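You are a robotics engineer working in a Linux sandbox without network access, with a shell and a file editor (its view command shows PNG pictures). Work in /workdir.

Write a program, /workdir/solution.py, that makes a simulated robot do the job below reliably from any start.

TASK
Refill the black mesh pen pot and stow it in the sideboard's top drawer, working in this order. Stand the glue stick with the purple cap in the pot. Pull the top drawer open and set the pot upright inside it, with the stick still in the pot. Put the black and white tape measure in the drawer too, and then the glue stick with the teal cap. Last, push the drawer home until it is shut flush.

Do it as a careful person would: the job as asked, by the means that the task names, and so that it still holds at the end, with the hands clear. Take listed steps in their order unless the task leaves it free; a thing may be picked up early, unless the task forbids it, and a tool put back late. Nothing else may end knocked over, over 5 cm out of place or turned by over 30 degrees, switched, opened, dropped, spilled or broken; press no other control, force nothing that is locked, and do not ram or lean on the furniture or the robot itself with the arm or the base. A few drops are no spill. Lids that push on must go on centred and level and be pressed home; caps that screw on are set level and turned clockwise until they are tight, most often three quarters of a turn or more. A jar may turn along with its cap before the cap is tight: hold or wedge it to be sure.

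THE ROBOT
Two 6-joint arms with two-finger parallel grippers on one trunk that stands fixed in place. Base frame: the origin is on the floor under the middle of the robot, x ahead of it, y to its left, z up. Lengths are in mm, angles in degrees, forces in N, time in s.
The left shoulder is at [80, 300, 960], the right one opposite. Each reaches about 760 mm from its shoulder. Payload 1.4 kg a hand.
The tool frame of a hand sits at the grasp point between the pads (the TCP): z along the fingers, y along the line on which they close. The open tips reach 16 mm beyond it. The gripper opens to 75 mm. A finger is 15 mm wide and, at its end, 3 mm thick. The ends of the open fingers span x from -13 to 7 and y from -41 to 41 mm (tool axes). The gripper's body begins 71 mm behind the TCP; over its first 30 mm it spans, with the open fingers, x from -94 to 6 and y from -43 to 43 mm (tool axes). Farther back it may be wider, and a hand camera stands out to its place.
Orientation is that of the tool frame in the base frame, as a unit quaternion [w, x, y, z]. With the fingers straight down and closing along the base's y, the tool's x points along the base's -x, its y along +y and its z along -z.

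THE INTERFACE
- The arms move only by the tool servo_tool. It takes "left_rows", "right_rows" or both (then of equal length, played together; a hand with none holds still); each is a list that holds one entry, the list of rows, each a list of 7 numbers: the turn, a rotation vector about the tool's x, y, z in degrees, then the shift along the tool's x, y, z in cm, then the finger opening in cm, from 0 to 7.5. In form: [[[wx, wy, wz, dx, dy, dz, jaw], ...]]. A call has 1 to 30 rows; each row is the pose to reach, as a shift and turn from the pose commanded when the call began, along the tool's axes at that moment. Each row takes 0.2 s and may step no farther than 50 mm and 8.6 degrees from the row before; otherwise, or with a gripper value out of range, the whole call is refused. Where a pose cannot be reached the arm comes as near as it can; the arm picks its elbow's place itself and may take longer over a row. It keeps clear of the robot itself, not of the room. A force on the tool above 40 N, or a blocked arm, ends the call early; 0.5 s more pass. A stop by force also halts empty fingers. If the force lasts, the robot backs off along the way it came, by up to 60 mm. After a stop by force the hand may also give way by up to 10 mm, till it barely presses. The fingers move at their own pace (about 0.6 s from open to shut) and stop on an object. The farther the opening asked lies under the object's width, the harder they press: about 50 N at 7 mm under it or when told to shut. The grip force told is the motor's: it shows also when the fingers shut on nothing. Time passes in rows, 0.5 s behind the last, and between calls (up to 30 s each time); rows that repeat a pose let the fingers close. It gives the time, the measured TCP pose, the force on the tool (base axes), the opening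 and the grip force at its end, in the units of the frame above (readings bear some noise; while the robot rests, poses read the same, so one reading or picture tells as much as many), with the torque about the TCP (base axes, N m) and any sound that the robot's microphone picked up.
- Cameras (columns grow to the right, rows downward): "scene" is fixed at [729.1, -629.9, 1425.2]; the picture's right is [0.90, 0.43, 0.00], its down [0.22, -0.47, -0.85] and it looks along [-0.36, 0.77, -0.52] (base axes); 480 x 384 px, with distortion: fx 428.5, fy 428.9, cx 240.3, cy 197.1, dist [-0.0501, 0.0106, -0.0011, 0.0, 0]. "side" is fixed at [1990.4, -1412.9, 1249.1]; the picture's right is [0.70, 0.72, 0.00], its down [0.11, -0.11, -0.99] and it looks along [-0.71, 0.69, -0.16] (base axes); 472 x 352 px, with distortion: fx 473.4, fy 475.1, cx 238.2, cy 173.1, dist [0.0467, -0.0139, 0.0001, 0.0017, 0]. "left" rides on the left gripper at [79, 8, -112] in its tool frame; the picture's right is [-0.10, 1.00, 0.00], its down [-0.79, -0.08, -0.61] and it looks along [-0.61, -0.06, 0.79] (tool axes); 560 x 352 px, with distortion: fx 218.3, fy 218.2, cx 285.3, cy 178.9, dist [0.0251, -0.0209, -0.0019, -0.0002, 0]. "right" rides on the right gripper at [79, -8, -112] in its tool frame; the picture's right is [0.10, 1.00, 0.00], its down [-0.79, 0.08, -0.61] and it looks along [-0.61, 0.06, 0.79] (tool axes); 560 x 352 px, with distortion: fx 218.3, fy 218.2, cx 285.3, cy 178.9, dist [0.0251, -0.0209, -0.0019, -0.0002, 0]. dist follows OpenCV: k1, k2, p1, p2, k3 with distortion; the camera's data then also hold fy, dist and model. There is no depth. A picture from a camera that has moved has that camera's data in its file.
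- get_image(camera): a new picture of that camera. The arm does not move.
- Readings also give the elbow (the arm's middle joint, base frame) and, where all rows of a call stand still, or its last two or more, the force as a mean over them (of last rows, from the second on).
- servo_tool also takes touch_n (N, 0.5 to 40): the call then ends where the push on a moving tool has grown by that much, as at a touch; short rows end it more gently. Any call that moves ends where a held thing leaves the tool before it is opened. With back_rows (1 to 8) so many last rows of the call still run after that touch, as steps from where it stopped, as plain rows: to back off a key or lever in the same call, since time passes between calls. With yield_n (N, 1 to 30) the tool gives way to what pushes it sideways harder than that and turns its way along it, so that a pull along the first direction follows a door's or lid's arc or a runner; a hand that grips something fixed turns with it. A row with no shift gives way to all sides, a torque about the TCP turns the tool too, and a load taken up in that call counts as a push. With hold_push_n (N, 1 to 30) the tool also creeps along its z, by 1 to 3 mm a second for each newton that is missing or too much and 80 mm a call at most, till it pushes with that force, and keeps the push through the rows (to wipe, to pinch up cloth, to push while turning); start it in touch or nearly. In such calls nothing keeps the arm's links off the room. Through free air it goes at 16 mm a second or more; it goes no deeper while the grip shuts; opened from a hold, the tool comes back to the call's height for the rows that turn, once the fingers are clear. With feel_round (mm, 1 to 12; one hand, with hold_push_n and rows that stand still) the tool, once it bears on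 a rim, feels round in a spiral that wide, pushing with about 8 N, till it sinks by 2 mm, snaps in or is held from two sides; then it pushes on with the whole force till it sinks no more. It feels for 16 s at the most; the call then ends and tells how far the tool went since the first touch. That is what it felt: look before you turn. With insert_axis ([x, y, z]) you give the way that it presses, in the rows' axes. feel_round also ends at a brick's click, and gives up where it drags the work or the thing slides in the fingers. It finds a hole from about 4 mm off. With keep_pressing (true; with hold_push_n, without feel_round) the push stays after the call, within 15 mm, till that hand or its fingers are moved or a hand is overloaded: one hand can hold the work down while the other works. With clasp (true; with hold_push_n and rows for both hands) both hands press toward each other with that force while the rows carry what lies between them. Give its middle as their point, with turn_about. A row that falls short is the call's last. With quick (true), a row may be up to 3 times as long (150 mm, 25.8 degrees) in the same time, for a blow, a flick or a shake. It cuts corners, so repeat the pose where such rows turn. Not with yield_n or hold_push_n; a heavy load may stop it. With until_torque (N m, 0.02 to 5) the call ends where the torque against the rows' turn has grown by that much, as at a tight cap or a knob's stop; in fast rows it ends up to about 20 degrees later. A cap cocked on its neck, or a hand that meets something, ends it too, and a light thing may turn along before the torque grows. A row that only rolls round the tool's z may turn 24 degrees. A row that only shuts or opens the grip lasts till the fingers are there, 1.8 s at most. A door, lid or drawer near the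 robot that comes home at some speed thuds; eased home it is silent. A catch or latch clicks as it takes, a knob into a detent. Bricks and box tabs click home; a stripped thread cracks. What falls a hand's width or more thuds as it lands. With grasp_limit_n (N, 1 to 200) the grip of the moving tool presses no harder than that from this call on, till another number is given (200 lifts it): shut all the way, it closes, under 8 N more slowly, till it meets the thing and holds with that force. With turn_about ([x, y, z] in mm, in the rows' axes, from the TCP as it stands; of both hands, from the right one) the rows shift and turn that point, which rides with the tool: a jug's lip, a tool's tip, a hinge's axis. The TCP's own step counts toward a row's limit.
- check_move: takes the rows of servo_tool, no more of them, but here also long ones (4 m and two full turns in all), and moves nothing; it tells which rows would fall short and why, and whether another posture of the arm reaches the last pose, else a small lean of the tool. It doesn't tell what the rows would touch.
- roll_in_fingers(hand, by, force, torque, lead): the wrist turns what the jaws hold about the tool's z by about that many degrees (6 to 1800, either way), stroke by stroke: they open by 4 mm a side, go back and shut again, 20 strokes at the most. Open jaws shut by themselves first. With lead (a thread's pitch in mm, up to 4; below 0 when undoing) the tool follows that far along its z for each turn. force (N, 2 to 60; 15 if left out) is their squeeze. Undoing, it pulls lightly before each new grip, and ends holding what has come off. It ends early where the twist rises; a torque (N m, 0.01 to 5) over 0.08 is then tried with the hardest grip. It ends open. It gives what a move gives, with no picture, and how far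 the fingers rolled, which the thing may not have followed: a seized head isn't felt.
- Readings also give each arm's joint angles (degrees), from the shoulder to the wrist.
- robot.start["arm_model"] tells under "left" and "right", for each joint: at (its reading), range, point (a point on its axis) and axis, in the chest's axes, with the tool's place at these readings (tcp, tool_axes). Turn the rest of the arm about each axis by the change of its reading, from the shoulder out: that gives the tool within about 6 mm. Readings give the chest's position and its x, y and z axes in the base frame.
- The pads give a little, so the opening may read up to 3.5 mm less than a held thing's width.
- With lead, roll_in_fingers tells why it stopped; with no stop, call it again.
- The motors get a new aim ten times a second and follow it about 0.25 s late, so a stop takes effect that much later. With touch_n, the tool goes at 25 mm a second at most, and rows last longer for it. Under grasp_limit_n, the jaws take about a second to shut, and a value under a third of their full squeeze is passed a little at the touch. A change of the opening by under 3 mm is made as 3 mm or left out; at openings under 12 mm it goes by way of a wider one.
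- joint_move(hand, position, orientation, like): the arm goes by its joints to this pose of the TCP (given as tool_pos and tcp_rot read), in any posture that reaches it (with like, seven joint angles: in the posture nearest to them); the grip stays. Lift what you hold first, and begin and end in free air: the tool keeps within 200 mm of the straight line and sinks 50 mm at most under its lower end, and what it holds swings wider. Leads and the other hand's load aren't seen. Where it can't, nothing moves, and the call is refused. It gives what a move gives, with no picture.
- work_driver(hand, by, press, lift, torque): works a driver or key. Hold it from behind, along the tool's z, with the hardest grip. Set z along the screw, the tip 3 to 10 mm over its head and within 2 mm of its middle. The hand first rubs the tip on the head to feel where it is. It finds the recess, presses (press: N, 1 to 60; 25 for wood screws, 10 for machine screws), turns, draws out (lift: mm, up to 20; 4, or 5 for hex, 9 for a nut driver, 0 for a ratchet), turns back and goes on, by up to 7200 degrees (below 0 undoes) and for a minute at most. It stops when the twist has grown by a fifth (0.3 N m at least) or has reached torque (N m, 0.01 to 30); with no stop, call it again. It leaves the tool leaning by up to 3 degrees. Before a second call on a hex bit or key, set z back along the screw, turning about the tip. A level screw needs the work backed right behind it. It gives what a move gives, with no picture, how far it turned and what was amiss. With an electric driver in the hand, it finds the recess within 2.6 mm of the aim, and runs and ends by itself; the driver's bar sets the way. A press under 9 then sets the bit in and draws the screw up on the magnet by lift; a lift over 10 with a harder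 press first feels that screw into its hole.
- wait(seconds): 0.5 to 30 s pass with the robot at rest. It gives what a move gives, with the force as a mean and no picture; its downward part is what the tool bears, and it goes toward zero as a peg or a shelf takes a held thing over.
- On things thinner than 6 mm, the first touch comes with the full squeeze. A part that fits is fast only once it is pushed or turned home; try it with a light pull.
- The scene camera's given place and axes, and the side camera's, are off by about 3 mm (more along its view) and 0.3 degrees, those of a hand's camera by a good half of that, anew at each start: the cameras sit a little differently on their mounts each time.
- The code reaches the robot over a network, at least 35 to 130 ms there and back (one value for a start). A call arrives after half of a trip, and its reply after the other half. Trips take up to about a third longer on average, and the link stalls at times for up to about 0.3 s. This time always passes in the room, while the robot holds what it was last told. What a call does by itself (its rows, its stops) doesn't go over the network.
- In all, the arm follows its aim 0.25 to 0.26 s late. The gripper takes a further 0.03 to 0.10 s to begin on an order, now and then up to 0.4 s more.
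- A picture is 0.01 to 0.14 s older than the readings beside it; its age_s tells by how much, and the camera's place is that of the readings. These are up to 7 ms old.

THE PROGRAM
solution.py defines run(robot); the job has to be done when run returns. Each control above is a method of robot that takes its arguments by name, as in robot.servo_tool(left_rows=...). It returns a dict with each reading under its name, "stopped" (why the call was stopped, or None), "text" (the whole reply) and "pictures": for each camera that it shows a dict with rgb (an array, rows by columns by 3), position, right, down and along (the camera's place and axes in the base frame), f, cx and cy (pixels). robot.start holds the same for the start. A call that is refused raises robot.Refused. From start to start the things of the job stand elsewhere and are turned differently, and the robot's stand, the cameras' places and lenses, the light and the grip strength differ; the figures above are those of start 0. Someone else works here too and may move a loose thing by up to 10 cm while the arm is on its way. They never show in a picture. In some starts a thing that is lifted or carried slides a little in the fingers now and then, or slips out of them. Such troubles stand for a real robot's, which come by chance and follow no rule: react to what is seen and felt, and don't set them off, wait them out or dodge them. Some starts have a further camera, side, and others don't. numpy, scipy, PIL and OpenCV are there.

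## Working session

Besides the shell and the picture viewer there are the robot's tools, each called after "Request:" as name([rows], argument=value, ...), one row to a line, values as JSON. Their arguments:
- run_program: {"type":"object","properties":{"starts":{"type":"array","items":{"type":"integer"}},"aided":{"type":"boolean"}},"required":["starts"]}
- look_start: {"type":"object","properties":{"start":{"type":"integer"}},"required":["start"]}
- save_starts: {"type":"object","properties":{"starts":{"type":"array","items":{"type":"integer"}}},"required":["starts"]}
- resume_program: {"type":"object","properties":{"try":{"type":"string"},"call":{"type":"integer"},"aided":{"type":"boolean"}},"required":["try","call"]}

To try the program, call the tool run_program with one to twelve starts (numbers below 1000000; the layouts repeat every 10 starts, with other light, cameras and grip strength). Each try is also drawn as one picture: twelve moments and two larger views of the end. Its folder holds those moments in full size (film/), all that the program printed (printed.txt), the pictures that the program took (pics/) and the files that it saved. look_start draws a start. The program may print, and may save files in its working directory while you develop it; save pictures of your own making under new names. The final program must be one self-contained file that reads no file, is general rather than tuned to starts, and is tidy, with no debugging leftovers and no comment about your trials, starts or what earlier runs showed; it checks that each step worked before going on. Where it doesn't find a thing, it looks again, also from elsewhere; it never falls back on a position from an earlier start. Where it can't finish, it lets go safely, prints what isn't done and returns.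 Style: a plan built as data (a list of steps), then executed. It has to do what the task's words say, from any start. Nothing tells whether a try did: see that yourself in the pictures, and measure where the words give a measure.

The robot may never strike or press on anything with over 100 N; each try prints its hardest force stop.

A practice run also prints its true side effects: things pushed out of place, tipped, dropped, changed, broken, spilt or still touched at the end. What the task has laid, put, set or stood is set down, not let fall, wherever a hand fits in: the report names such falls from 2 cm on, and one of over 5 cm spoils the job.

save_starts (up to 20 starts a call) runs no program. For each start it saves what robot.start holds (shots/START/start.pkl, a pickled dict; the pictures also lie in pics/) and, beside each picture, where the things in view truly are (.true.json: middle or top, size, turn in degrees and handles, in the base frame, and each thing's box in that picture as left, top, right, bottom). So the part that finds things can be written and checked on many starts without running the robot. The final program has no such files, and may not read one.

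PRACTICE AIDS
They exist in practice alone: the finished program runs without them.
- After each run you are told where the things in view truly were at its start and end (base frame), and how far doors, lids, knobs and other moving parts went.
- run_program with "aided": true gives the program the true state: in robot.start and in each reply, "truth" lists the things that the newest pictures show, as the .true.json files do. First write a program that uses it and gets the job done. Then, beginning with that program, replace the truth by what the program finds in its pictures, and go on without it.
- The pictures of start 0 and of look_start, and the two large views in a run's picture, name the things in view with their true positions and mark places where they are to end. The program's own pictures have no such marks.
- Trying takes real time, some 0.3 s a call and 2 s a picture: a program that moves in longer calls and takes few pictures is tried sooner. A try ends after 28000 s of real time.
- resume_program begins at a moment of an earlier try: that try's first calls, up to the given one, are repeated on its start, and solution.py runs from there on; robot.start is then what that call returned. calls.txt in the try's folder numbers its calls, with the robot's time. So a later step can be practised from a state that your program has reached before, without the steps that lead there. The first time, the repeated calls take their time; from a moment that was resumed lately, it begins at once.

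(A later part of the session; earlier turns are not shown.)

```bash
cd /workdir && wc -l dev/p_*.py solution.py && cat dev/p_job.py
```

```text
   710 dev/p_job.py
   612 dev/p_job_v1.py
   305 dev/p_motion.py
   282 dev/p_motion_v1.py
   296 dev/p_vision.py
   294 dev/p_vision_v1.py
  1388 solution.py
  3887 total


# ---------------------------------------------------------------- planning

Grip = namedtuple("Grip", "height opening widths release leans sides", defaults=(range(0, 51, 5), (0,)))
Grip.__doc__ = "How high to take a thing, how wide to open, the widths that show a hold, and how far to let go."
Form = namedtuple("Form", "outlines tiers sure grip is_round", defaults=(None, False))
Form.__doc__ = """One way for a thing to rest, about its foot. It takes up tiers (half length, rounding, low, high),
and a sighting of it counts from the quality sure on."""


def stick_forms(colour, taken_at):
    """A stick as it stands, and as it lies, to be taken so far from its base."""
    outlines = stick_outlines(colour)
    return [Form(outlines, [(0, STICK_R, 0, STICK_H)], 0.5, Grip(86, 62, (17, 28), 10), is_round=True),
            Form(toppled(outlines, "y", (-taken_at, 0, STICK_R)), [(taken_at - STICK_R, STICK_R, 0, 25)], 0.55,
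                 Grip(20, 44, (17, 28), 10, range(-25, 46, 5)))]


# Each thing as it stands, and as it lies after a fall.
FORMS = {
    "purple stick": stick_forms("purple", CAP_GRIP),
    "teal stick": stick_forms("teal", STICK_H / 2),
    "pot": [Form(pot_outlines(), [(0, 40, 0, 102)], 0.45, Grip(91, 28, (1.5, 10), 14, sides=(-42, 42)), is_round=True)],
    "tape": [Form(tape_outlines(), [(22, 17, 0, 67)], 0.6, Grip(46, 72, (26, 38), 16)),
             Form(toppled(tape_outlines()[::3], "x", (0, 32, 16)), [(0, 38, 0, 32)], 0.6,
                  Grip(22, 75, (55, 71), 10, range(0, 31, 5)))],
    "bottle": [Form(bottle_outlines(), [(24, 29, 0, 135), (16, 24, 0, 165), (0, 22, 0, 200), (40, 19, 195, 275)], 0.3)],
    "sponge": [Form([Outline("green", cuboid((-45, 45), (-30.5, 30.5), (25, 32)))], [(15, 31, 0, 25)], 0.6)],
}


class Grasp(namedtuple("Grasp", "name form heading lean side height")):
    """The hand's attitude, and how far to the left of the thing's foot and above it the pads sit."""

    def at(self, foot, above=0.0):
        beside = self.side * heading_vector(self.heading + 90)
        return pose(foot + beside + (self.height + above) * UP, self.heading, self.lean)

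    def way_in(self, foot):
        """Poses on a way down to the foot that begins nearer to the robot, as the arm reaches less far high up."""
        ahead = heading_vector(self.heading)
        return np.stack([self.at(foot - back * ahead, above)
                         for back, above in ((55, 260), (20, 180), (0, 120), (0, 65), (0, 0))], -2)

    def load(self):
        """Spheres round the held thing, in tool axes."""
        half, radius, low, high = self.form.tiers[0]
        inset = min(radius, (high - low) / 2)
        centres = np.unique(cuboid(np.linspace(-half, half, 4), (0,), np.linspace(low + inset, high - inset, 4)), axis=0)
        hand = self._replace(heading=0).at(np.zeros(3))
        return np.c_[(centres - hand[:3]) @ tool_axes(hand), np.full(len(centres), radius)]


def thing_solids(thing):
    z = thing.position[2]
    return [solid(thing.position, yaw_of(thing.turn), (half, 0), (z + low, z + high), radius)
            for half, radius, low, high in thing.form.tiers]


def sight_form(view, form, places):
    """The best sighting of a thing in this form at the places, or None."""
    # A stick's white body does not show against the drawer's grey floor.
    by_cap = (places[:, 2] < KNOB_Z).any() and form.outlines[0].colour in ("purple", "teal")
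    heights = [-12, 0, 12] if view.on_hand else [0]
    if view.on_hand and not form.is_round and form.tiers[0][3] < 30:
        heights.append(30)  # A lying stick may rest on the sponge.
    front = np.degrees(np.arctan2(-view.axes[1, 2], -view.axes[0, 2]))
    found = search(view, form.outlines[:1] if by_cap else form.outlines, np.vstack([places + z * UP for z in heights]),
                   yaws(front) if form.is_round else yaws(*range(0, 360, 15)),
                   (30, 30, 10, 2, 2, 30) if view.on_hand else (30, 30, 2, 1, 1, 30), 3.0 if view.on_hand else 2.0)
    return found and found._replace(form=form)


def margins(arm, poses, opening, solids, load=None):
    """For each pose, the degrees to spare at the joints and the gap between the arm and the solids."""
    flat = poses.reshape(-1, 6)
    spare, links, radii = arm.solve(flat)
    spheres = np.vstack([*arm.spheres(opening), *([] if load is None else [load])])
    centres = flat[:, None, :3] + spheres[:, :3] @ tool_axes(flat).transpose(0, 2, 1)
    shoulder = solid(arm.base, 0, (0, 0), (800, 1030), 62)
    gap = np.minimum((distance(centres, solids + [shoulder]) - spheres[:, 3]).min(1),
                     (distance(links, solids) - radii).min(1))
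    return spare.reshape(poses.shape[:-1]), gap.reshape(poses.shape[:-1])


def merit(arm, ways, opening, solids, load=None, ample=35.0):
    """Rates each way, a row of poses. Below zero it is out of reach or runs into something."""
    spare, gap = (values.min(-1) for values in margins(arm, np.asarray(ways), opening, solids, load))
    return 30 + np.minimum(gap, ample) + np.minimum(spare, 12) - 200 * (spare < 3) - 100 * (gap < 2)


def look_pose(target, height, heading, lean, angle=18.0):
    """The pose at this height from which the hand's camera shows the target just ahead of the fingers."""
    camera = tool_axes(pose(np.zeros(3), 0, lean)) @ CAMERA
    back = (height + camera[2] - target[2]) * np.tan(np.radians(lean + angle)) + camera[0]
    return pose(target * [1, 1, 0] - back * heading_vector(heading) + height * UP, heading, lean)


def grasp_look(grasp, foot):
    return look_pose(grasp.at(foot, -35)[:3], foot[2] + 150, grasp.heading, grasp.lean)


def lifted(arm, p):
    """A pose above p that carries a thing clear of the others."""
    return shifted(p, 130 * UP - 30 * heading_vector(arm.azimuth(p)))


# ---------------------------------------------------------------- the job

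class Job:
    def __init__(self, robot):
        self.robot = robot
        self.hands = [Hand(robot, "left"), Hand(robot, "right")]
        self.hand = self.hands[0]
        self.board = None
        self.things = {}
        self.fallen = set()
        self.home = None
        self.clutter = np.zeros((0, 3))
        self.stick_offset = np.zeros(3)
        self.grasp = None

    # Looking

    def view(self, camera=None):
        hand = self.hand
        camera = camera or hand.side
        view = View(self.robot.get_image(camera=camera)["pictures"][camera], camera == hand.side, self.board)
        for other in self.hands:
            for hull in other.hulls(with_arm=other.side != camera):
                view.hide(hull)
        if self.grasp:
            load = self.grasp.load()
            corners = load[:, None, :3] + 0.85 * load[:, None, 3:] * cuboid(*[(-1, 1)] * 3)
            view.hide(hand.position + corners.reshape(-1, 3) @ hand.axes.T)
        if view.on_hand:
            view.turn_about(hand.position, hand.correction())
        return view

    def around(self, name, radius):
        """Places within the radius of where a thing was last seen."""
        steps = np.arange(-radius, radius + 1, 5)
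        x, y, z = self.things[name].position
        return cuboid(x + steps, y + steps, (TOP_Z if z > KNOB_Z else FLOOR_Z,))

    def spot(self, name, view, places, sure=None, form=None):
        """Looks for a thing at the places, and notes where and how it rests. Tells whether it is there."""
        if name != "pot" and "pot" in self.things:
            places = places[np.linalg.norm(places - self.things["pot"].position, axis=1) > 42]
        forms = [form] if form else FORMS[name] if name in self.fallen else FORMS[name][:1]
        found = max(filter(None, (sight_form(view, form, places) for form in forms)),
                    key=lambda sighting: sighting.quality, default=None)
        if found is None or found.quality < (sure or found.form.sure):
            return False
        pivot, turn = self.hand.position if view.on_hand else found.position, righting(found)
        self.things[name] = turned(found, pivot, turn)
        if view.on_hand and found.quality > 0.6 and found.form is FORMS[name][0]:
            view.turn_about(pivot, turn ** 0.7)
            self.hand.correct(turn ** 0.7)
        return True

    def spot_stick_in_pot(self, view):
        """Finds the purple cap within the pot's rim."""
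        foot = self.things["pot"].position
        steps = np.arange(-32, 33, 4)
        places = cuboid(steps, steps, (POT_FLOOR, POT_FLOOR - 10))
        places = places[np.hypot(places[:, 0], places[:, 1]) < 33]
        cap = search(view, stick_outlines("purple")[:1], foot + places, yaws(0), (10, 10, 4, 10, 10, 1), 3.0, 3)
        if cap is None or cap.quality < 0.4:
            return False
        self.stick_offset = (cap.position + cap.turn.apply(90 * UP) - foot) * [1, 1, 0]
        return True

    def on_top(self):
        return [name for name, thing in self.things.items() if thing.form.grip and thing.position[2] > KNOB_Z]

    def look_down(self, target, height, turn=0):
        """Takes the hand to where its camera shows the target from above. Tells whether there is such a pose."""
        arm = self.hand.arm
        options = cuboid(range(turn - 30, turn + 31, 15), [self.grasp.lean] if self.grasp else range(0, 41, 5), (0,))
        poses = np.array([look_pose(target, height, arm.azimuth(target) + t, lean, 20) for t, lean, _ in options])
        merits = merit(arm, poses[:, None], 75, self.solids()) - 0.2 * np.abs(options - [turn, 0, 0]).sum(1)
        if merits.max() > 0:
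            self.travel(self.hand, poses[merits.argmax()])
        return merits.max() > 0

    def viewpoints(self):
        """Views of the whole top: from the scene camera, then from the hands at places along its front."""
        for hand in self.hands:
            self.travel(hand, hand.rest)
        yield self.view("scene")
        for u in (-300, 0, -550, 300):
            target = self.board.point(u, 200.0, TOP_Z)
            if not self.grasp:
                self.use_nearest(target)
            if self.look_down(target, 1030):
                yield self.view()

    def seek(self, *names):
        missing = list(names)
        for name in missing:
            self.things.pop(name, None)
        for view in self.viewpoints():
            missing = [name for name in missing if not self.spot(name, view, self.board.top())]
            if not missing:
                return
        self.fallen.update(missing)
        raise Missing("cannot find the " + " or the ".join(missing))

    # Moving

    def solids(self, *without):
        parts = [TRUNK] + (self.board.solids() if self.board else [])
        for name, sighting in self.things.items():
            if name not in without:
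                parts += thing_solids(sighting)
        return parts

    def use(self, hand):
        if hand is not self.hand:
            self.travel(self.hand, self.hand.rest)
        self.hand = hand

    def use_nearest(self, point):
        self.use(min(self.hands, key=lambda hand: np.linalg.norm(point - hand.arm.base)))

    def travel(self, hand, goal):
        """Takes the hand to the goal by the way with the most room."""
        start, held = hand.aim, self.grasp if hand is self.hand else None
        if np.abs(goal - start).max() < 1:
            return

        def raised(p, height, back):
            lean = p[4] if held else np.clip(p[4], 15, 45)
            return pose([*(p[:3] - back * heading_vector(hand.arm.azimuth(p)))[:2], max(height, p[2])], p[3], lean)

        def rating(route):
            way = np.vstack([line(a, b) for a, b in zip([start] + route, route)])
            spare, gap = margins(hand.arm, way, max(hand.width, hand.jaw), self.solids(held and held.name),
                                 held and held.load())
            from_ends = np.minimum(*(np.linalg.norm(way[:, :3] - p[:3], axis=1) for p in (start, goal)))
            gap = gap + np.maximum(0, 25 - 0.4 * from_ends)
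            length = len(way) + (4 * np.sum(~self.board.lies_under(way[:, :3])) if held else 0)
            return min(gap.min(), 40) + min(spare.min(), 6) - 200 * (spare.min() < 1) - 0.15 * length

        routes = [[goal]]
        for height, back in itertools.product((860, 930, 980, 1030, 1070), (0, 50, 110, -50)):
            first, last = raised(start, height, back), raised(goal, height, back)
            routes += [[first, last, goal], [first, goal], [last, goal]]
        if held:
            u = np.clip(self.board.local(start[:3])[0], -150, 150)
            routes += [[np.r_[self.board.point(u, 45.0, z), (start[3:] + goal[3:]) / 2], goal]
                       for z in (start[2], (start[2] + goal[2]) / 2)]
        arrived = hand.move(*max(routes, key=rating), speed=120 if held else 180)
        self.check_grip()
        if not arrived and np.abs((hand.aim - goal) * [1, 1, 1, 3, 3, 3]).max() > 20:
            hand.arm.unreached.append(goal)
            raise Trouble(f"the {hand.side} arm was stopped on its way")

    def check_grip(self):
        if self.grasp and self.hand.width < self.grasp.form.grip.widths[0]:
            name, self.grasp = self.grasp.name, None
            self.fallen.add(name)
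            del self.things[name]
            self.hand.move(shifted(self.hand.aim, max(0, TOP_Z + 150 - self.hand.aim[2]) * UP), speed=80)
            raise Trouble(f"the {name} slipped out of the fingers")

    # Taking and setting down

    def plan_grasp(self, name, plan_drop):
        """The grasp with the most room, both here and where the thing is to go, and whether it fits here."""
        arm, thing = self.hand.arm, self.things[name]
        grip, foot, ahead = thing.form.grip, thing.position, arm.azimuth(thing.position)
        fans = ([ahead + np.arange(-100, 101, 10)] if thing.form.is_round else
                [np.array([arm.unwound(yaw_of(thing.turn) + turn, foot)]) for turn in (0, 180)])
        solids, options = [part for part in self.solids(name) if part[-1] > TOP_Z], []
        for headings, side, lean in itertools.product(fans, grip.sides, grip.leans):
            grasps = [Grasp(name, thing.form, heading, lean, side, grip.height) for heading in headings]
            ways = [[g.at(foot), g.at(foot, 40), grasp_look(g, foot), lifted(arm, g.at(foot))] for g in grasps]
            merits = merit(arm, ways, grip.opening, solids) - 0.05 * np.abs(headings - ahead)
            if name == "pot":
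                merits += [min(np.linalg.norm(self.stick_offset - 0.55 * side * heading_vector(g.heading + 90)), 28)
                           for g in grasps]
            grasp, fits = grasps[merits.argmax()], merits.max() > -85
            options.append((fits, merits.max() + (plan_drop(grasp)[0] if fits else 0) - 0.4 * abs(lean - 20), grasp))
        fits, _, grasp = max(options, key=lambda option: option[:2])
< truncated lines 297-414 >
...  def plan_insertion(self, grasp):
        if not grasp.form.is_round:
            return self.plan_standing(grasp)
        arm, foot = self.hand.arm, self.things["pot"].position + POT_FLOOR * UP
        turns = np.arange(-90, 91, 10)
        grasps = [grasp._replace(heading=arm.azimuth(foot) + turn) for turn in turns]
        ways = [[g.at(foot), g.at(foot, 120), self.pot_look(g)] for g in grasps]
        merits = merit(arm, ways, 34, self.solids("pot", grasp.name)) - 0.05 * np.abs(turns)
        return merits.max(), grasps[merits.argmax()]

    def pot_look(self, grasp):
        """A pose from which the pot shows beside the held stick."""
        foot = self.things["pot"].position - 75 * heading_vector(grasp.heading + 90)
        return look_pose(foot + 50 * UP, grasp.at(foot, 130)[2], grasp.heading, grasp.lean, 13)

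    def fill_pot(self, name):
        if "pot" not in self.things:
            self.seek("pot")
        for _ in range(4):
            if not self.grasp and not self.take(name, self.plan_insertion):
                return
            if self.grasp.form.is_round:
                break
            self.stand_up()
        else:
            raise Trouble(f"the {name} does not stay standing")
        hand = self.hand
        for _ in range(5):
            self.grasp = self.plan_insertion(self.grasp)[1]
            self.travel(hand, self.pot_look(self.grasp))
            if not self.look_over("pot"):
                continue
            hand.settle(shifted(self.grasp.at(self.things["pot"].position, 122),
                                -70 * heading_vector(self.grasp.heading + 40)), speed=90)
            self.check_grip()
            if self.spot("pot", self.view(), self.around("pot", 20), 0.35):
                break
        else:
            raise Trouble("cannot get over the pot")
        foot = self.things["pot"].position
        hand.settle(self.grasp.at(foot, 118))
        self.set_down(self.grasp, np.r_[foot[:2], TOP_Z + POT_FLOOR])
        del self.things[name]

    def pot_filled(self, name):
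        for turn in (0, -30, 30):
            self.look_down(self.things["pot"].position + 50 * UP, 975, turn)
            view = self.view()
            if self.spot("pot", view, self.around("pot", 140)) and self.spot_stick_in_pot(view):
                return True
        self.fallen.add(name)
        return False

    # The drawer

    def use_drawer_hand(self):
        """Takes the arm that has the most room in front of the sideboard."""
        self.use(min(self.hands, key=lambda hand: self.board.local(hand.arm.base)[1]))

    def spot_knobs(self, reach):
        """Finds the shut drawer's knob among the others, from one place or another in front of them."""
        hand, board = self.hand, self.board
        hand.jaw = 62.0
        for u, back in ((0, 220), (90, 250), (-90, 190)):
            self.travel(hand, pose(board.point(u, -back, KNOB_Z + 100), board.yaw + 90, 45))
            knob = sight_knobs(self.view(), board, "knobs", board.point(0.0, 0.0, KNOB_Z), (reach, 20, 54), 0.45)
            if knob is not None:
                return knob
        raise Trouble("cannot make out the knobs of the shut sideboard")

    def attitudes(self):
        arm, ahead = self.hand.arm, self.board.yaw + 90
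        return [np.array([ahead - arm.sign * turn, lean, bank]) for turn, lean, bank in
                itertools.product((-5, 0, 5, 10), (57, 62, 67, 72), range(-45, 46, 9))]

    def pull_length(self, start):
        """How far the arm can draw the knob back from this pose."""
        lengths = np.arange(0, 286, 5)
        spare, gap = margins(self.hand.arm, np.array([shifted(start, -d * self.board.v) for d in lengths]), 40, [TRUNK])
        return lengths[max(np.argmin(np.r_[(spare > 3) & (gap > 10), False]) - 1, 0)]

    def open_drawer(self):
        if self.board.pulled > ENOUGH_PULL:
            return
        self.use_drawer_hand()
        hand, board = self.hand, self.board
        knob = board.point(0.0, -board.pulled, KNOB_Z) if board.pulled > 20 else self.spot_knobs(72)
        hand.jaw = 62.0
        poses = np.array([np.r_[board.point(0.0, -4.0, KNOB_Z), attitude] for attitude in self.attitudes()])
        spare, gap = margins(hand.arm, poses, 62, board.solids(knob=False))
        merits = (np.minimum([self.pull_length(p) for p in poses], 270) + 6 * np.minimum(gap, 8)
                  + np.minimum(spare, 10) - 0.2 * np.abs(poses[:, 5]))
        attitude = poses[merits.argmax(), 3:]
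        self.travel(hand, np.r_[knob - 85 * board.v, attitude])
        for short in (85, 38, 4):
            for _ in range(3):
                hand.settle(np.r_[knob - short * board.v, attitude])
                knob = sight_knobs(self.view(), board, "knob", knob, (42, 40, 42) if short > 50 else (18, 0, 18), 0.4)
                if knob is None:
                    hand.move(shifted(hand.aim, (short - 85) * board.v), speed=60)
                    raise Trouble("lost sight of the drawer's knob")
                if np.linalg.norm(knob - short * board.v - hand.position) < 4 + short / 4:
                    break
        hand.grip(0)
        if abs(hand.width - KNOB_WIDTH) < 5:
            start = hand.position
            hand.move(shifted(hand.aim, -min(self.pull_length(hand.aim), 285 - board.pulled) * board.v), speed=80)
            hand.move(shifted(hand.aim, 0.6 * ((hand.position - hand.aim[:3]) @ board.v) * board.v), speed=40)
            board.pulled += (start - hand.position) @ board.v
        held = abs(hand.width - KNOB_WIDTH) < 5
        hand.grip(70)
        away = np.cross(hand.axes[:, 1], board.v)
        away *= np.sign(away[2]) / np.linalg.norm(away)
        hand.move(shifted(hand.aim, 50 * away - 14 * board.v), speed=60)
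        self.travel(hand, hand.rest)
        if not held:
            raise Trouble("the fingers did not hold the drawer's knob")

    def drawer_views(self):
        """Views down into the open drawer, by the hand that is to fill it."""
        board = self.board
        if self.on_top():
            self.use_nearest(self.things[self.on_top()[0]].position)
        self.hand.jaw = 75.0
        for u, turn, height in ((20.0, 0, 900), (-40.0, 25, 880), (60.0, -25, 920)):
            middle = board.point(u, (INSIDE_V[0] - board.pulled) / 2, FLOOR_Z)
            self.travel(self.hand, look_pose(middle, height, self.hand.arm.azimuth(middle) + turn, 5, 16))
            yield self.view()

    def drawer_open(self):
        """Measures the opening as the arm that is to fill the drawer sees it."""
        board = self.board
        for view in self.drawer_views():
            top = sight_edge(view, board, TOP_V[0] + np.arange(-45.0, 46.0, 2), 778)
            if top is None:
                continue
            offset = top - TOP_V[0]
            front = sight_edge(view, board, FRONT_V + offset - board.pulled + np.arange(-30.0, 41.0, 2), 777)
            if front is not None:
                board.origin, board.pulled = board.point(0.0, offset, 0.0), FRONT_V + offset - front
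                self.clutter = sight_clutter(view, board)
                return board.pulled > ENOUGH_PULL
        return False

    def room(self, points):
        """How far points of the drawer's floor are from what lay there before."""
        return np.linalg.norm(points[:, None] - self.clutter, axis=2).min(1, initial=99)

    def plan_place(self, grasp, wish):
        """The clear place on the drawer's floor nearest to the wish, and the heading for it."""
        arm, board = self.hand.arm, self.board
        places = cuboid(range(-70, 111, 15), np.arange(100, min(board.pulled - 30, 225), 12), (FLOOR_Z,))
        feet = board.point(*(places - [0, board.pulled, 0]).T)
        room = self.room(feet) - sum(grasp.form.tiers[0][:2])
        liking = np.minimum(room, 15) - 0.2 * np.linalg.norm(places[:, :2] - wish, axis=1)
        headings = arm.azimuth(feet.T)[:, None] + np.arange(-45, 46, 15)
        ways = grasp._replace(heading=headings).way_in(feet[:, None])
        opening = np.mean(grasp.form.grip.widths) + grasp.form.grip.release
        merits = merit(arm, ways, opening, self.solids(grasp.name), grasp.load(), ample=25)
        place, turn = np.unravel_index((merits + liking[:, None]).argmax(), merits.shape)
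        return merits[place, turn] + liking[place], grasp._replace(heading=headings[place, turn]), feet[place]

    def stow(self, name, wish):
        if not self.grasp and not self.take(name, lambda grasp: self.plan_place(grasp, wish)):
            return
        rating, self.grasp, foot = self.plan_place(self.grasp, wish)
        if rating < -70:
            raise Trouble(f"no room for the {name} in the drawer")
        hand, way = self.hand, self.grasp.way_in(foot)
        self.travel(hand, way[0])
        hand.move(*way[1:3], speed=90)
        hand.settle(way[3])
        self.check_grip()
        self.set_down(self.grasp, foot)
        hand.move(*way[1::-1], speed=120)

    def stowed(self, name, wish):
        """The thing shows where it was set down or, if it fell, anywhere on the drawer's floor."""
        placed, floor = self.things.get(name), self.board.floor()
        places, sure = (self.around(name, 50), 0.36) if placed else (floor[self.room(floor) > 25], None)
        for view in self.drawer_views():
            if self.spot(name, view, places, sure) and (name != "pot" or self.spot_stick_in_pot(view)):
                self.things[name] = placed or self.things[name]
                return True
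        self.things.pop(name, None)
        self.fallen.add(name)
        return False

    def plan_push(self):
        """The first pose of the push, and its change for each mm.

        The hand lies on its side, so that its knuckles stay clear of the overhanging top,
        and swivels on its fingertips as the arm stretches.
        """
        board, arm = self.board, self.hand.arm

        def at(u, v, turn, tilt):
            heading = board.yaw + 90 + arm.sign * (90 - turn)
            return pose(board.point(-arm.sign * u, PUSHED_V + v, 730.0), heading, 0, -arm.sign * tilt)

        options = cuboid((0, 55, 110, 150), (0, 10, 20, 25), (-10, 0, 10))
        ways = np.array([np.linspace(at(u, -board.pulled - 45, first, tilt), at(u, 45, last, tilt), 7)
                         for tilt in (60, 70, 80) for u, first, last in options])
        spare, gap = (values.min(1) for values in margins(arm, ways, 0, [TRUNK]))
        swivel = np.abs(ways[:, -1, 3] - ways[:, 0, 3])
        way = ways[np.argmax(np.minimum(spare, 16) + np.minimum(gap, 40) + 0.4 * np.abs(ways[:, 0, 5]) - 0.05 * swivel)]
        return way[0], (way[-1] - way[0]) / (board.pulled + 90)

    def shut_drawer(self):
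        """Pushes on the drawer's front with the shut fingertips, and eases it home."""
        self.use_drawer_hand()
        hand, board = self.hand, self.board
        start, onward = self.plan_push()
        hand.jaw = 0.0
        self.travel(hand, start)
        hand.clicked &= board.pulled == 0
        steps_after_click = 5 if board.pulled else 25
        while steps_after_click:
            left = PUSHED_V - board.local(hand.position)[1]
            step, speed = (min(left - 25, 100), 35) if left > 35 else (2.5 if hand.clicked else 4, 20)
            steps_after_click -= hand.clicked
            done = hand.move(hand.aim + step * onward, speed=speed)
            if not done or left < -45 or left < 35 and hand.force @ board.v < (-22 if hand.clicked else -27):
                break
        board.pulled = 0.0 if hand.clicked else max(PUSHED_V - board.local(hand.position)[1], 0.0)
        lag = (hand.aim[:3] - hand.position) @ board.v
        hand.move(shifted(hand.aim, -(lag + 45) * board.v), speed=60)

    def drawer_shut(self):
        """The catch has clicked, and the drawer's knob stands in line with the others."""
        return self.hand.clicked and self.spot_knobs(72) is not None

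    # Start and end

    def let_go(self):
        """Sets what is held back down where it was taken, and takes the hands clear."""
        if self.grasp:
            foot = self.things[self.grasp.name].position
            self.travel(self.hand, self.grasp.at(foot, 110))
            self.set_down(self.grasp, foot)
        self.clear_hands()

    def clear_hands(self):
        for hand in self.hands:
            self.travel(hand, hand.rest)

    def find_sideboard(self):
        for hand in self.hands:
            hand.move(shifted(hand.aim, max(0, 1000 - hand.aim[2]) * UP), hand.rest)
        for camera in ["scene"] + [name for name in self.robot.start["pictures"] if name != "scene"]:
            view = self.view(camera)
            board = self.board = sight_sideboard(view)
            if board:
                break
        else:
            raise Trouble("cannot make out the sideboard")
        knob = sight_knobs(view, board, "knobs", board.point(0.0, 0.0, KNOB_Z), (TOP_U, 24, 0), 0.4)
        if knob is None:
            self.use_drawer_hand()
            board.origin = board.point(board.local(self.hand.arm.base)[0] + 80, 0.0, 0.0)
            knob = board.point(board.local(self.spot_knobs(450))[0], 0.0, 0.0)
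        board.origin = knob * [1, 1, 0]

    def find_things(self):
        view, places = self.view("scene"), self.board.top()
        for name in ("bottle", "sponge"):
            if self.spot(name, view, places):
                places = places[np.linalg.norm(places - self.things[name].position, axis=1) > 110]
        self.seek("pot", "purple stick", "teal stick", "tape")
        self.home = self.things["purple stick"].position


Step = namedtuple("Step", "words action check arguments", defaults=(None, ()))

PLAN = [
    Step("find the sideboard", Job.find_sideboard),
    Step("find the things on it", Job.find_things),
    Step("stand the purple glue stick in the pot", Job.fill_pot, Job.pot_filled, ("purple stick",)),
    Step("pull the top drawer open", Job.open_drawer, Job.drawer_open),
    Step("set the pot in the drawer", Job.stow, Job.stowed, ("pot", (100, 135))),
    Step("put the tape measure in the drawer", Job.stow, Job.stowed, ("tape", (10, 180))),
    Step("put the teal glue stick in the drawer", Job.stow, Job.stowed, ("teal stick", (-40, 125))),
    Step("push the drawer shut", Job.shut_drawer, Job.drawer_shut),
    Step("take the hands clear", Job.clear_hands),
]


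def carry_out(job, step):
    for _ in range(6):
        try:
            step.action(job, *step.arguments)
            if step.check is None or step.check(job, *step.arguments):
                return True
            print(f"{step.words}: the check failed")
        except (Trouble, job.robot.Refused) as trouble:
            print(f"{step.words}: {trouble}")
    return False


def run(robot):
    job = Job(robot)
    for index, step in enumerate(PLAN):
        if not carry_out(job, step):
            carry_out(job, Step("let go", Job.let_go))
            print("Not done: " + "; ".join(later.words for later in PLAN[index:]))
            return
```

```bash
cd /workdir && sed -n 292,418p dev/p_job.py
```

```text
        view, before = self.view(), dict(self.things)
        if not self.spot(name, view, self.around(name, 140)):
            self.seek(name)
            return False
        shift = self.things[name].position - before[name].position
        stayed = np.linalg.norm(shift) < 45 and self.things[name].form is before[name].form
        if stayed:
            # The others were placed by the same camera, so they share this offset.
            self.things.update({other: thing._replace(position=thing.position + shift * [1, 1, 0])
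                                for other, thing in before.items() if other != name and thing.position[2] > KNOB_Z})
        for other in set(self.on_top()) - {name, self.grasp and self.grasp.name}:
            self.spot(other, view, self.around(other, 140), sure=0.7)
        if name == "pot" and not self.grasp:
            self.spot_stick_in_pot(view)
        return stayed

    def close_in(self, grasp):
        """Brings the open fingers round the thing, steering by the hand's camera."""
        hand, name = self.hand, grasp.name
        self.travel(hand, grasp.at(self.things[name].position, 50))
        for above, within in ((38, 6.0), (0, 4.0)):
            for _ in range(3):
                if not (hand.settle(grasp.at(self.things[name].position, above))
                        and self.spot(name, self.view(), self.around(name, 20), 0.4, grasp.form)):
                    return False
                off = grasp.at(self.things[name].position, above)[:3] - hand.position
                if np.linalg.norm(off * [1, 1, 0.3 if above else 0.6]) < within:
                    break
            if np.linalg.norm(off) > 12:
                return False
        return True

    def pick(self, name, plan_drop):
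        if name not in self.on_top():
            self.seek(name)
        for _ in range(6):
            self.use_nearest(self.things[name].position)
            hand = self.hand
            grasp, _ = self.plan_grasp(name, plan_drop)
            grip = grasp.form.grip
            hand.jaw = grip.opening
            self.travel(hand, grasp_look(grasp, self.things[name].position))
            if not self.look_over(name):
                continue
            grasp, fits = self.plan_grasp(name, plan_drop)
            if not fits:
                raise Trouble(f"no way for the fingers to get at the {name}")
            if self.close_in(grasp):
                hand.grip(0)
                if grip.widths[0] < hand.width < grip.widths[1]:
                    break
                hand.grip(grip.opening)
            hand.move(shifted(hand.aim, 70 * UP), speed=60)
        else:
            raise Trouble(f"cannot get hold of the {name}")
        height = np.clip(hand.position[2] - TOP_Z, grip.height - 20, grip.height + 15)
        self.grasp = grasp._replace(side=np.sign(grasp.side) * POT_R, height=height)
        for goal, speed in ((shifted(hand.aim, 30 * UP), 50), (lifted(hand.arm, hand.aim), 100)):
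            hand.move(goal, speed=speed)
            self.check_grip()

    def take(self, name, plan_drop):
        """Picks a thing off the top. Tells if it is not there: it may have fallen where it was to go."""
        try:
            self.pick(name, plan_drop)
        except Missing as missing:
            print(missing)
        return self.grasp is not None

    def set_down(self, grasp, foot):
        """Lowers the held thing until it bears, lets go and lifts the fingers clear."""
        hand = self.hand
        while hand.aim[2] > grasp.at(foot, 26)[2]:
            lag = hand.position[2] - hand.aim[2]
            done = hand.move(shifted(hand.aim, -min(hand.aim[2] - grasp.at(foot, 20)[2], 45) * UP), speed=60)
            self.check_grip()
            if not done or hand.position[2] - hand.aim[2] > max(lag, 0) + 14:
                hand.move(shifted(hand.aim, 70 * UP), speed=60)
                raise Trouble(f"the {grasp.name} met something on the way down")
        heights = [hand.position[2]]
        while len(heights) < 4 or heights[-4] - heights[-1] > 3.5:
            if heights[-1] < grasp.at(foot, -35)[2]:
                raise Trouble(f"found nothing under the {grasp.name}")
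            hand.move(shifted(hand.aim, -4 * UP), speed=40)
            self.check_grip()
            heights.append(hand.position[2])
        hand.move(shifted(hand.aim, 6 * UP), speed=40)
        hand.grip(min(hand.width + grasp.form.grip.release, 75))
        self.things[grasp.name] = Sighting(foot, yaws(grasp.heading)[0], 1.0, grasp.form)
        self.grasp = None
        hand.move(shifted(hand.aim, 65 * UP), speed=60)

    # The stick into the pot

    def plan_standing(self, grasp):
        """Where and in what attitude to stand a lying stick up again: a quarter turn about the jaws' line."""
        arm = self.hand.arm
        cap_ahead = abs(wrap(yaw_of(self.things[grasp.name].turn) - grasp.heading)) < 90
        upright = grasp._replace(form=FORMS[grasp.name][0], lean=grasp.lean + (90 if cap_ahead else -90),
                                 height=CAP_GRIP)
        feet = self.home * [1, 1, 0] + cuboid((0, -30, 30), (0, -30, 30), (TOP_Z,))
        options = [(upright._replace(heading=arm.azimuth(foot) + turn), foot)
                   for foot in feet for turn in range(-120, 121, 15)]
        merits = merit(arm, [[g.at(foot), g.at(foot, 110)] for g, foot in options], 34, self.solids(grasp.name))
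        merits -= [0.1 * np.linalg.norm(foot - self.home) + 0.03 * abs(g.heading - grasp.heading) for g, foot in options]
        return merits.max(), *options[merits.argmax()]

    def stand_up(self):
        _, upright, foot = self.plan_standing(self.grasp)
        self.travel(self.hand, upright.at(foot, 110))
        self.hand.settle(upright.at(foot, 40))
        self.set_down(upright, foot)

    def plan_insertion(self, grasp):
        if not grasp.form.is_round:
            return self.plan_standing(grasp)
        arm, foot = self.hand.arm, self.things["pot"].position + POT_FLOOR * UP
        turns = np.arange(-90, 91, 10)
        grasps = [grasp._replace(heading=arm.azimuth(foot) + turn) for turn in turns]
        ways = [[g.at(foot), g.at(foot, 120), self.pot_look(g)] for g in grasps]
        merits = merit(arm, ways, 34, self.solids("pot", grasp.name)) - 0.05 * np.abs(turns)
        return merits.max(), grasps[merits.argmax()]

    def pot_look(self, grasp):
        """A pose from which the pot shows beside the held stick."""
        foot = self.things["pot"].position - 75 * heading_vector(grasp.heading + 90)
        return look_pose(foot + 50 * UP, grasp.at(foot, 130)[2], grasp.heading, grasp.lean, 13)
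```

```bash
cd /workdir && cat dev/p_motion.py
```

```text
import itertools
from collections import namedtuple
from dataclasses import dataclass

import cv2
import numpy as np
from scipy.ndimage import map_coordinates
from scipy.spatial.transform import Rotation

UP = np.array([0.0, 0.0, 1.0])

# The sideboard, in its own axes: u to the right along its front, v into it and z up,
# from the floor under the knob of the shut top drawer.
TOP_Z, TOP_U, TOP_V = 800.0, 695.0, (10.0, 430.0)
FRONT_V, KNOB_Z, KNOB_WIDTH = 22.0, 660.0, 34.0
FLOOR_Z, INSIDE_U, INSIDE_V = 576.0, 185.0, (54.0, 373.0)

STICK_R, STICK_H, CAP_Z, CAP_GRIP = 12.3, 97.0, 58.0, 78.0
POT_R, POT_H, POT_FLOOR = 39.0, 98.0, 4.0

ENOUGH_PULL, PUSHED_V = 180.0, 6.0
CAMERA = np.array([79.0, 0.0, -112.0])


class Trouble(Exception):
    """A step did not work out."""


class Missing(Trouble):
    """A thing is not to be found on the sideboard's top."""


def heading_vector(degrees):
    angle = np.radians(degrees)
    return np.stack([np.cos(angle), np.sin(angle), 0 * angle], -1)


def wrap(degrees):
    return (degrees + 180.0) % 360.0 - 180.0


def ring(radius, *heights, count=24):
    return np.array([radius * heading_vector(a) + z * UP for z in heights for a in np.arange(count) * 360 / count])


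def cuboid(xs, ys, zs):
    return np.array(list(itertools.product(xs, ys, zs)), float).reshape(-1, 3)


def pose(position, heading, lean, bank=0.0):
    """A hand pose: x, y, z, its heading, its lean forward from straight down, and its bank about the heading."""
    return np.stack(np.broadcast_arrays(*np.moveaxis(position, -1, 0), heading, lean, bank), -1).astype(float)


def shifted(p, shift):
    return np.r_[p[:3] + shift, p[3:]]


def tool_axes(poses):
    """The tool's axes, as the columns of a matrix, for one pose or many."""
    return Rotation.from_euler("ZXY", poses[..., [3, 5, 4]] * [1, 1, -1] + [0, 0, 180], degrees=True).as_matrix()


def line(start, end, step=20.0, turn=5.0):
    """Poses on the way from start to end, without the start."""
    count = np.ceil(max(np.linalg.norm(end[:3] - start[:3]) / step, np.abs(end[3:] - start[3:]).max() / turn, 1))
    return start + np.arange(1, count + 1)[:, None] / count * (end - start)


class Arm:
    """Reach and shape of one arm."""

    WRIST = np.array([43.9, 0.0, 166.3])
    UPPER, FORE, LINK, SHOULDER, CRANK = 264.0, 252.3, 74.0, 20.0, 13.75
    LOW = np.array([-148.0, -88.0, 25.0, -88.0, 2.0, -118.0])
    HIGH = np.array([173.0, 118.0, 175.0, 88.0, 178.0, 118.0])

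    def __init__(self, side):
        self.sign = 1.0 if side == "left" else -1.0
        self.base = np.array([60.0, 300.0 * self.sign, 960.0])
        self.unreached = []

    def azimuth(self, point):
        return np.degrees(np.arctan2(point[1] - self.base[1], point[0] - self.base[0]))

    def unwound(self, heading, point):
        """The same heading, within half a turn of the arm's direction to the point."""
        return self.azimuth(point) + wrap(heading - self.azimuth(point))

    def solve(self, poses):
        """For each pose, the degrees left to the nearest joint limit, and spheres round the links."""
        axes = tool_axes(poses)
        wrist = poses[:, :3] - axes @ self.WRIST - self.base
        swing = np.arctan2(wrist[:, 1], wrist[:, 0])
        out = np.stack([np.cos(swing), np.sin(swing), 0 * swing], -1)
        x, z = axes[..., 0], axes[..., 2]
        sideways = np.arcsin(np.clip(np.cross(out, z)[:, 2], -1, 1))
        pitch = np.arctan2((z * out).sum(-1), z[:, 2]) % (2 * np.pi)
        hinge = -np.cos(pitch)[:, None] * out + np.sin(pitch)[:, None] * UP
        roll = np.arctan2((np.cross(x, hinge) * z).sum(-1), -(hinge * x).sum(-1))
        r = np.hypot(wrist[:, 0], wrist[:, 1]) - self.SHOULDER - self.LINK * np.sin(pitch)
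        h = wrist[:, 2] - self.LINK * np.cos(pitch)
        span = np.hypot(r, h)
        a, b = self.UPPER, self.FORE
        lift = np.arctan2(r, h) - np.arccos(np.clip((a * a + span ** 2 - b * b) / (2 * a * span), -1, 1))
        bend = np.arccos(np.clip((span ** 2 - a * a - b * b) / (2 * a * b), -1, 1)) + np.radians(self.CRANK)
        joints = np.degrees(np.stack(
            [-self.sign * swing, lift, bend, pitch - lift - bend, np.pi / 2 + sideways, roll], -1))
        spare = np.minimum(joints - self.LOW, self.HIGH - joints).min(-1) - np.maximum(span - a - b, 0)
        for p in self.unreached:
            spare = np.minimum(spare, np.abs((poses - p) / [4, 4, 4, 1, 1, 1]).max(1) - 5)
        shoulder = self.base + self.SHOULDER * out
        elbow = shoulder + a * (np.sin(lift)[:, None] * out + np.cos(lift)[:, None] * UP)
        joint = shoulder + r[:, None] * out + h[:, None] * UP
        links = [self.base + wrist + 65 * hinge] + [joint + t * (elbow - joint) for t in (0, 0.25, 0.5, 0.75, 1)]
        return spare, np.stack(links, 1), np.array([42.0, 50.0, 45.0, 45.0, 45.0, 55.0])

    def spheres(self, opening):
        """Spheres (x, y, z, radius) round the fingers and round the rest of the hand, in tool axes."""
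        finger = [(-2, 2, 8, 9), (-16, 4, -10, 13), (0, 4, -10, 8), (-5, 11, -35, 13), (-35, 11, -38, 15)]
        knuckle = [(-10, 21, -66, 17), (-44, 21, -66, 17), (-76, 21, -76, 17)]
        fingers, body = ([(x, s * (opening / 2 + y), z, r) for x, y, z, r in part for s in (-1, 1)]
                         for part in (finger, knuckle))
        body += [(x, y, -90, 25) for x in (-20, -68) for y in (-25, 25)]
        body += [(-44, 0, -125, 36), (-44, 0, -166, 40), (82, 8 * self.sign, -116, 22), (40, 0, -125, 12)]
        return np.array(fingers, float), np.array(body, float)


def solid(centre, yaw, half, z_range, rounding=0.0):
    """An upright box with rounded corners; with no half widths it is a cylinder."""
    return [centre[0], centre[1], np.radians(yaw), half[0], half[1], rounding, *z_range]


def distance(points, solids):
    """Signed distance from each point to the nearest of the solids."""
    nearest = np.full(points.shape[:-1], np.inf)
    for x, y, yaw, half_a, half_b, rounding, low, high in solids:
        dx, dy = points[..., 0] - x, points[..., 1] - y
        a = np.abs(dx * np.cos(yaw) + dy * np.sin(yaw)) - half_a
        b = np.abs(dy * np.cos(yaw) - dx * np.sin(yaw)) - half_b
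        flat = np.hypot(np.maximum(a, 0), np.maximum(b, 0)) + np.minimum(np.maximum(a, b), 0) - rounding
        tall = np.maximum(low - points[..., 2], points[..., 2] - high)
        gap = np.hypot(np.maximum(flat, 0), np.maximum(tall, 0)) + np.minimum(np.maximum(flat, tall), 0)
        nearest = np.minimum(nearest, gap)
    return nearest


@dataclass
class Sideboard:
    origin: np.ndarray
    yaw: float
    pulled: float = 0.0

    @property
    def u(self):
        return heading_vector(self.yaw)

    @property
    def v(self):
        return heading_vector(self.yaw + 90)

    def point(self, u, v, z):
        return self.origin + np.multiply.outer(u, self.u) + np.multiply.outer(v, self.v) + np.multiply.outer(z, UP)

    def local(self, points):
        return (points - self.origin) @ np.stack([self.u, self.v, UP], 1)

    def top(self):
        return self.point(*cuboid(np.arange(-TOP_U, TOP_U, 6), np.arange(*TOP_V, 6), (TOP_Z,)).T)

    def floor(self):
        """Points of the drawer's floor, short of its walls and as far as it is drawn out."""
        return self.point(*cuboid(np.arange(-160, 161, 4), np.arange(80 - self.pulled, -10, 4), (FLOOR_Z,)).T)

    def lies_under(self, points):
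        """For each point, whether the top or the open drawer would catch what falls from it."""
        u, v, _ = self.local(points).T
        return (v > 30) | (np.abs(u) < INSIDE_U - 20) & (v > INSIDE_V[0] + 20 - self.pulled)

    def wood(self, eye):
        """Points that span the top, and the front too if the eye is low."""
        heights = [TOP_Z] if eye[2] > TOP_Z + 100 else np.arange(100, TOP_Z + 1, 50)
        return self.point(*cuboid(np.linspace(-TOP_U, TOP_U, 29), np.linspace(*TOP_V, 8), heights).T)

    def box(self, us, vs, zs):
        centre = self.point(np.mean(us), np.mean(vs), 0.0)
        return solid(centre, self.yaw, (np.ptp(us) / 2, np.ptp(vs) / 2), zs)

    def solids(self, knob=True):
        """The carcass with the wall behind it, and the drawer's front, rim, rails and knob."""
        out = self.pulled
        parts = [self.box((-TOP_U, TOP_U), TOP_V, (775, TOP_Z)),
                 self.box((-3000, 3000), (TOP_V[1] + 5, 900), (0, 3000)),
                 self.box((-228, 228), (22 - out, 42 - out), (543, 777)),
                 self.box((-200, 200), (42 - out, INSIDE_V[0] - out), (543, 690)),
                 self.box((-TOP_U, TOP_U), (22, TOP_V[1]), (0, 543))]
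        for s in (-1, 1):
            parts += [self.box((s * INSIDE_U, s * 200), (42 - out, 22), (543, 722)),
                      self.box((s * 200, s * TOP_U), (22, TOP_V[1]), (0, 775))]
        return parts + ([self.box((-17, 17), (-9 - out, 22 - out), (KNOB_Z - 17, KNOB_Z + 17))] if knob else [])


TRUNK = solid((30, 0), 0, (131, 432), (790, 860))


class Hand:
    """Drives one hand through poses and keeps its readings."""

    def __init__(self, robot, side):
        self.robot, self.side, self.arm = robot, side, Arm(side)
        self.clicked, self.in_step = False, True
        self.droop = Rotation.identity()
        self.read(robot.start)
        self.jaw = min(self.width, 75.0)
        self.take_reading_as_aim()
        self.rest = pose((270, 390 * self.arm.sign, 1040), 20 * self.arm.sign, 20)

    def read(self, reply):
        self.quaternion, self.joints = reply[self.side + "_tcp_rot"], reply[self.side + "_joint angles"]
        self.axes = Rotation.from_quat(np.roll(self.quaternion, -1)).as_matrix()
        self.position = np.array(reply[self.side + "_tool_pos"], float)
        self.force = np.array(reply[self.side + "_ft_force"], float)
        self.width = reply[self.side + "_grip_width"]
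        self.clicked |= "click" in reply.get("heard", "")

    def take_reading_as_aim(self):
        heading, bank, pitch = Rotation.from_matrix(self.axes).as_euler("ZXY", degrees=True)
        self.aim = pose(self.position, self.arm.unwound(heading, self.position), wrap(180 - pitch), bank)
        self.aim_axes = self.axes

    def get_in_step(self):
        """After a call has ended early, commands the pose that is read, so that the aim is known again."""
        self.take_reading_as_aim()
        try:
            self.read(self.robot.joint_move(hand=self.side, position=self.position.tolist(),
                                            orientation=self.quaternion, like=self.joints))
            self.in_step = True
        except self.robot.Refused:
            self.in_step = False

    def play(self, poses):
        """Runs through the poses, one a row. Tells whether the hand got through unstopped."""
        for chunk in np.array_split(poses, np.ceil(len(poses) / 30)):
            turns = Rotation.from_matrix(self.aim_axes.T @ tool_axes(chunk)).as_rotvec(degrees=True)
            shifts = (chunk[:, :3] - self.aim[:3]) @ self.aim_axes / 10
            rows = np.c_[turns, shifts, np.full(len(chunk), self.jaw / 10)].tolist()
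            reply = self.robot.servo_tool(**{self.side + "_rows": [rows]})
            self.read(reply)
            self.aim, self.aim_axes = chunk[-1].copy(), tool_axes(chunk[-1])
            astray = np.linalg.norm(self.position - self.aim[:3]) > 30 + 2 * np.linalg.norm(self.force)
            if reply["stopped"] or "out of reach" in reply["text"] or astray:
                self.get_in_step()
                return False
        if not self.in_step:
            self.get_in_step()
        return True

    def move(self, *waypoints, speed=180.0):
        """Goes through the waypoints at so many mm a second, starting and ending gently."""
        knots = np.array([self.aim, *waypoints])
        legs = np.diff(knots, axis=0)
        rows = np.maximum(np.linalg.norm(legs[:, :3], axis=1) / (0.2 * speed),
                          np.linalg.norm(legs[:, 3:], axis=1) / min(6.5, speed / 20))
        marks = np.r_[0, np.cumsum(rows + 1e-6)]
        count = int(np.ceil(marks[-1])) + (2 if marks[-1] > 1 else 0)
        pace = np.minimum(1.0, np.minimum(np.arange(1, count + 1), np.arange(count, 0, -1)) * 0.35)
        times = np.cumsum(pace) / pace.sum() * marks[-1]
        poses = np.stack([np.interp(times, marks, column) for column in knots.T], 1)
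        return self.play(np.vstack([poses, poses[-1]]))

    def settle(self, goal, speed=60.0, within=2.5):
        """Goes to the goal and takes out what the soft joints leave short of it."""
        done = self.move(goal, speed=speed)
        for _ in range(2):
            short = goal[:3] - self.position
            if not done or not within < np.linalg.norm(short) < 18 or np.linalg.norm(self.force) > 16:
                break
            done = self.move(shifted(self.aim, short))
        return done and np.linalg.norm(goal[:3] - self.position) < 10

    def grip(self, opening):
        self.jaw = opening
        return self.play(np.tile(self.aim, (4, 1)))

    def correction(self):
        """The turn from the hand's attitude as it reads to its attitude as the camera has shown it."""
        return Rotation.from_matrix(self.axes @ self.droop.as_matrix() @ self.axes.T)

    def correct(self, turn):
        self.droop = Rotation.from_matrix(self.axes.T @ turn.as_matrix() @ self.axes) * self.droop

    def hulls(self, with_arm):
        """Point sets whose hulls cover the fingers and the gripper's body, and the rest of the arm if asked."""
        half = self.width / 2
        parts = [np.vstack([cuboid(xs, (s * (half - 0.5), s * (half + thick)), (z,))
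                            for xs, thick, z in (((-10, 8), 4, 17), ((-78, 8), 38, -58), ((-78, 8), 20, -75))])
                 for s in (-1, 1)] + [cuboid((-94, 8), (-52, 52), (-66, -110))]
        if with_arm:
            parts += [cuboid((-90, 0), (-45, 45), (-100, -210)), cuboid((0, 105), (-30, 30), (-95, -140))]
        parts = [self.position + part @ self.axes.T for part in parts]
        if with_arm:
            joints = np.vstack([self.arm.solve(self.aim[None])[1][0], self.arm.base])
            cube = cuboid(*[(-40, 40)] * 3)
            parts += [np.vstack([a + cube, b + cube]) for a, b in zip(joints, joints[1:])]
        return parts
```

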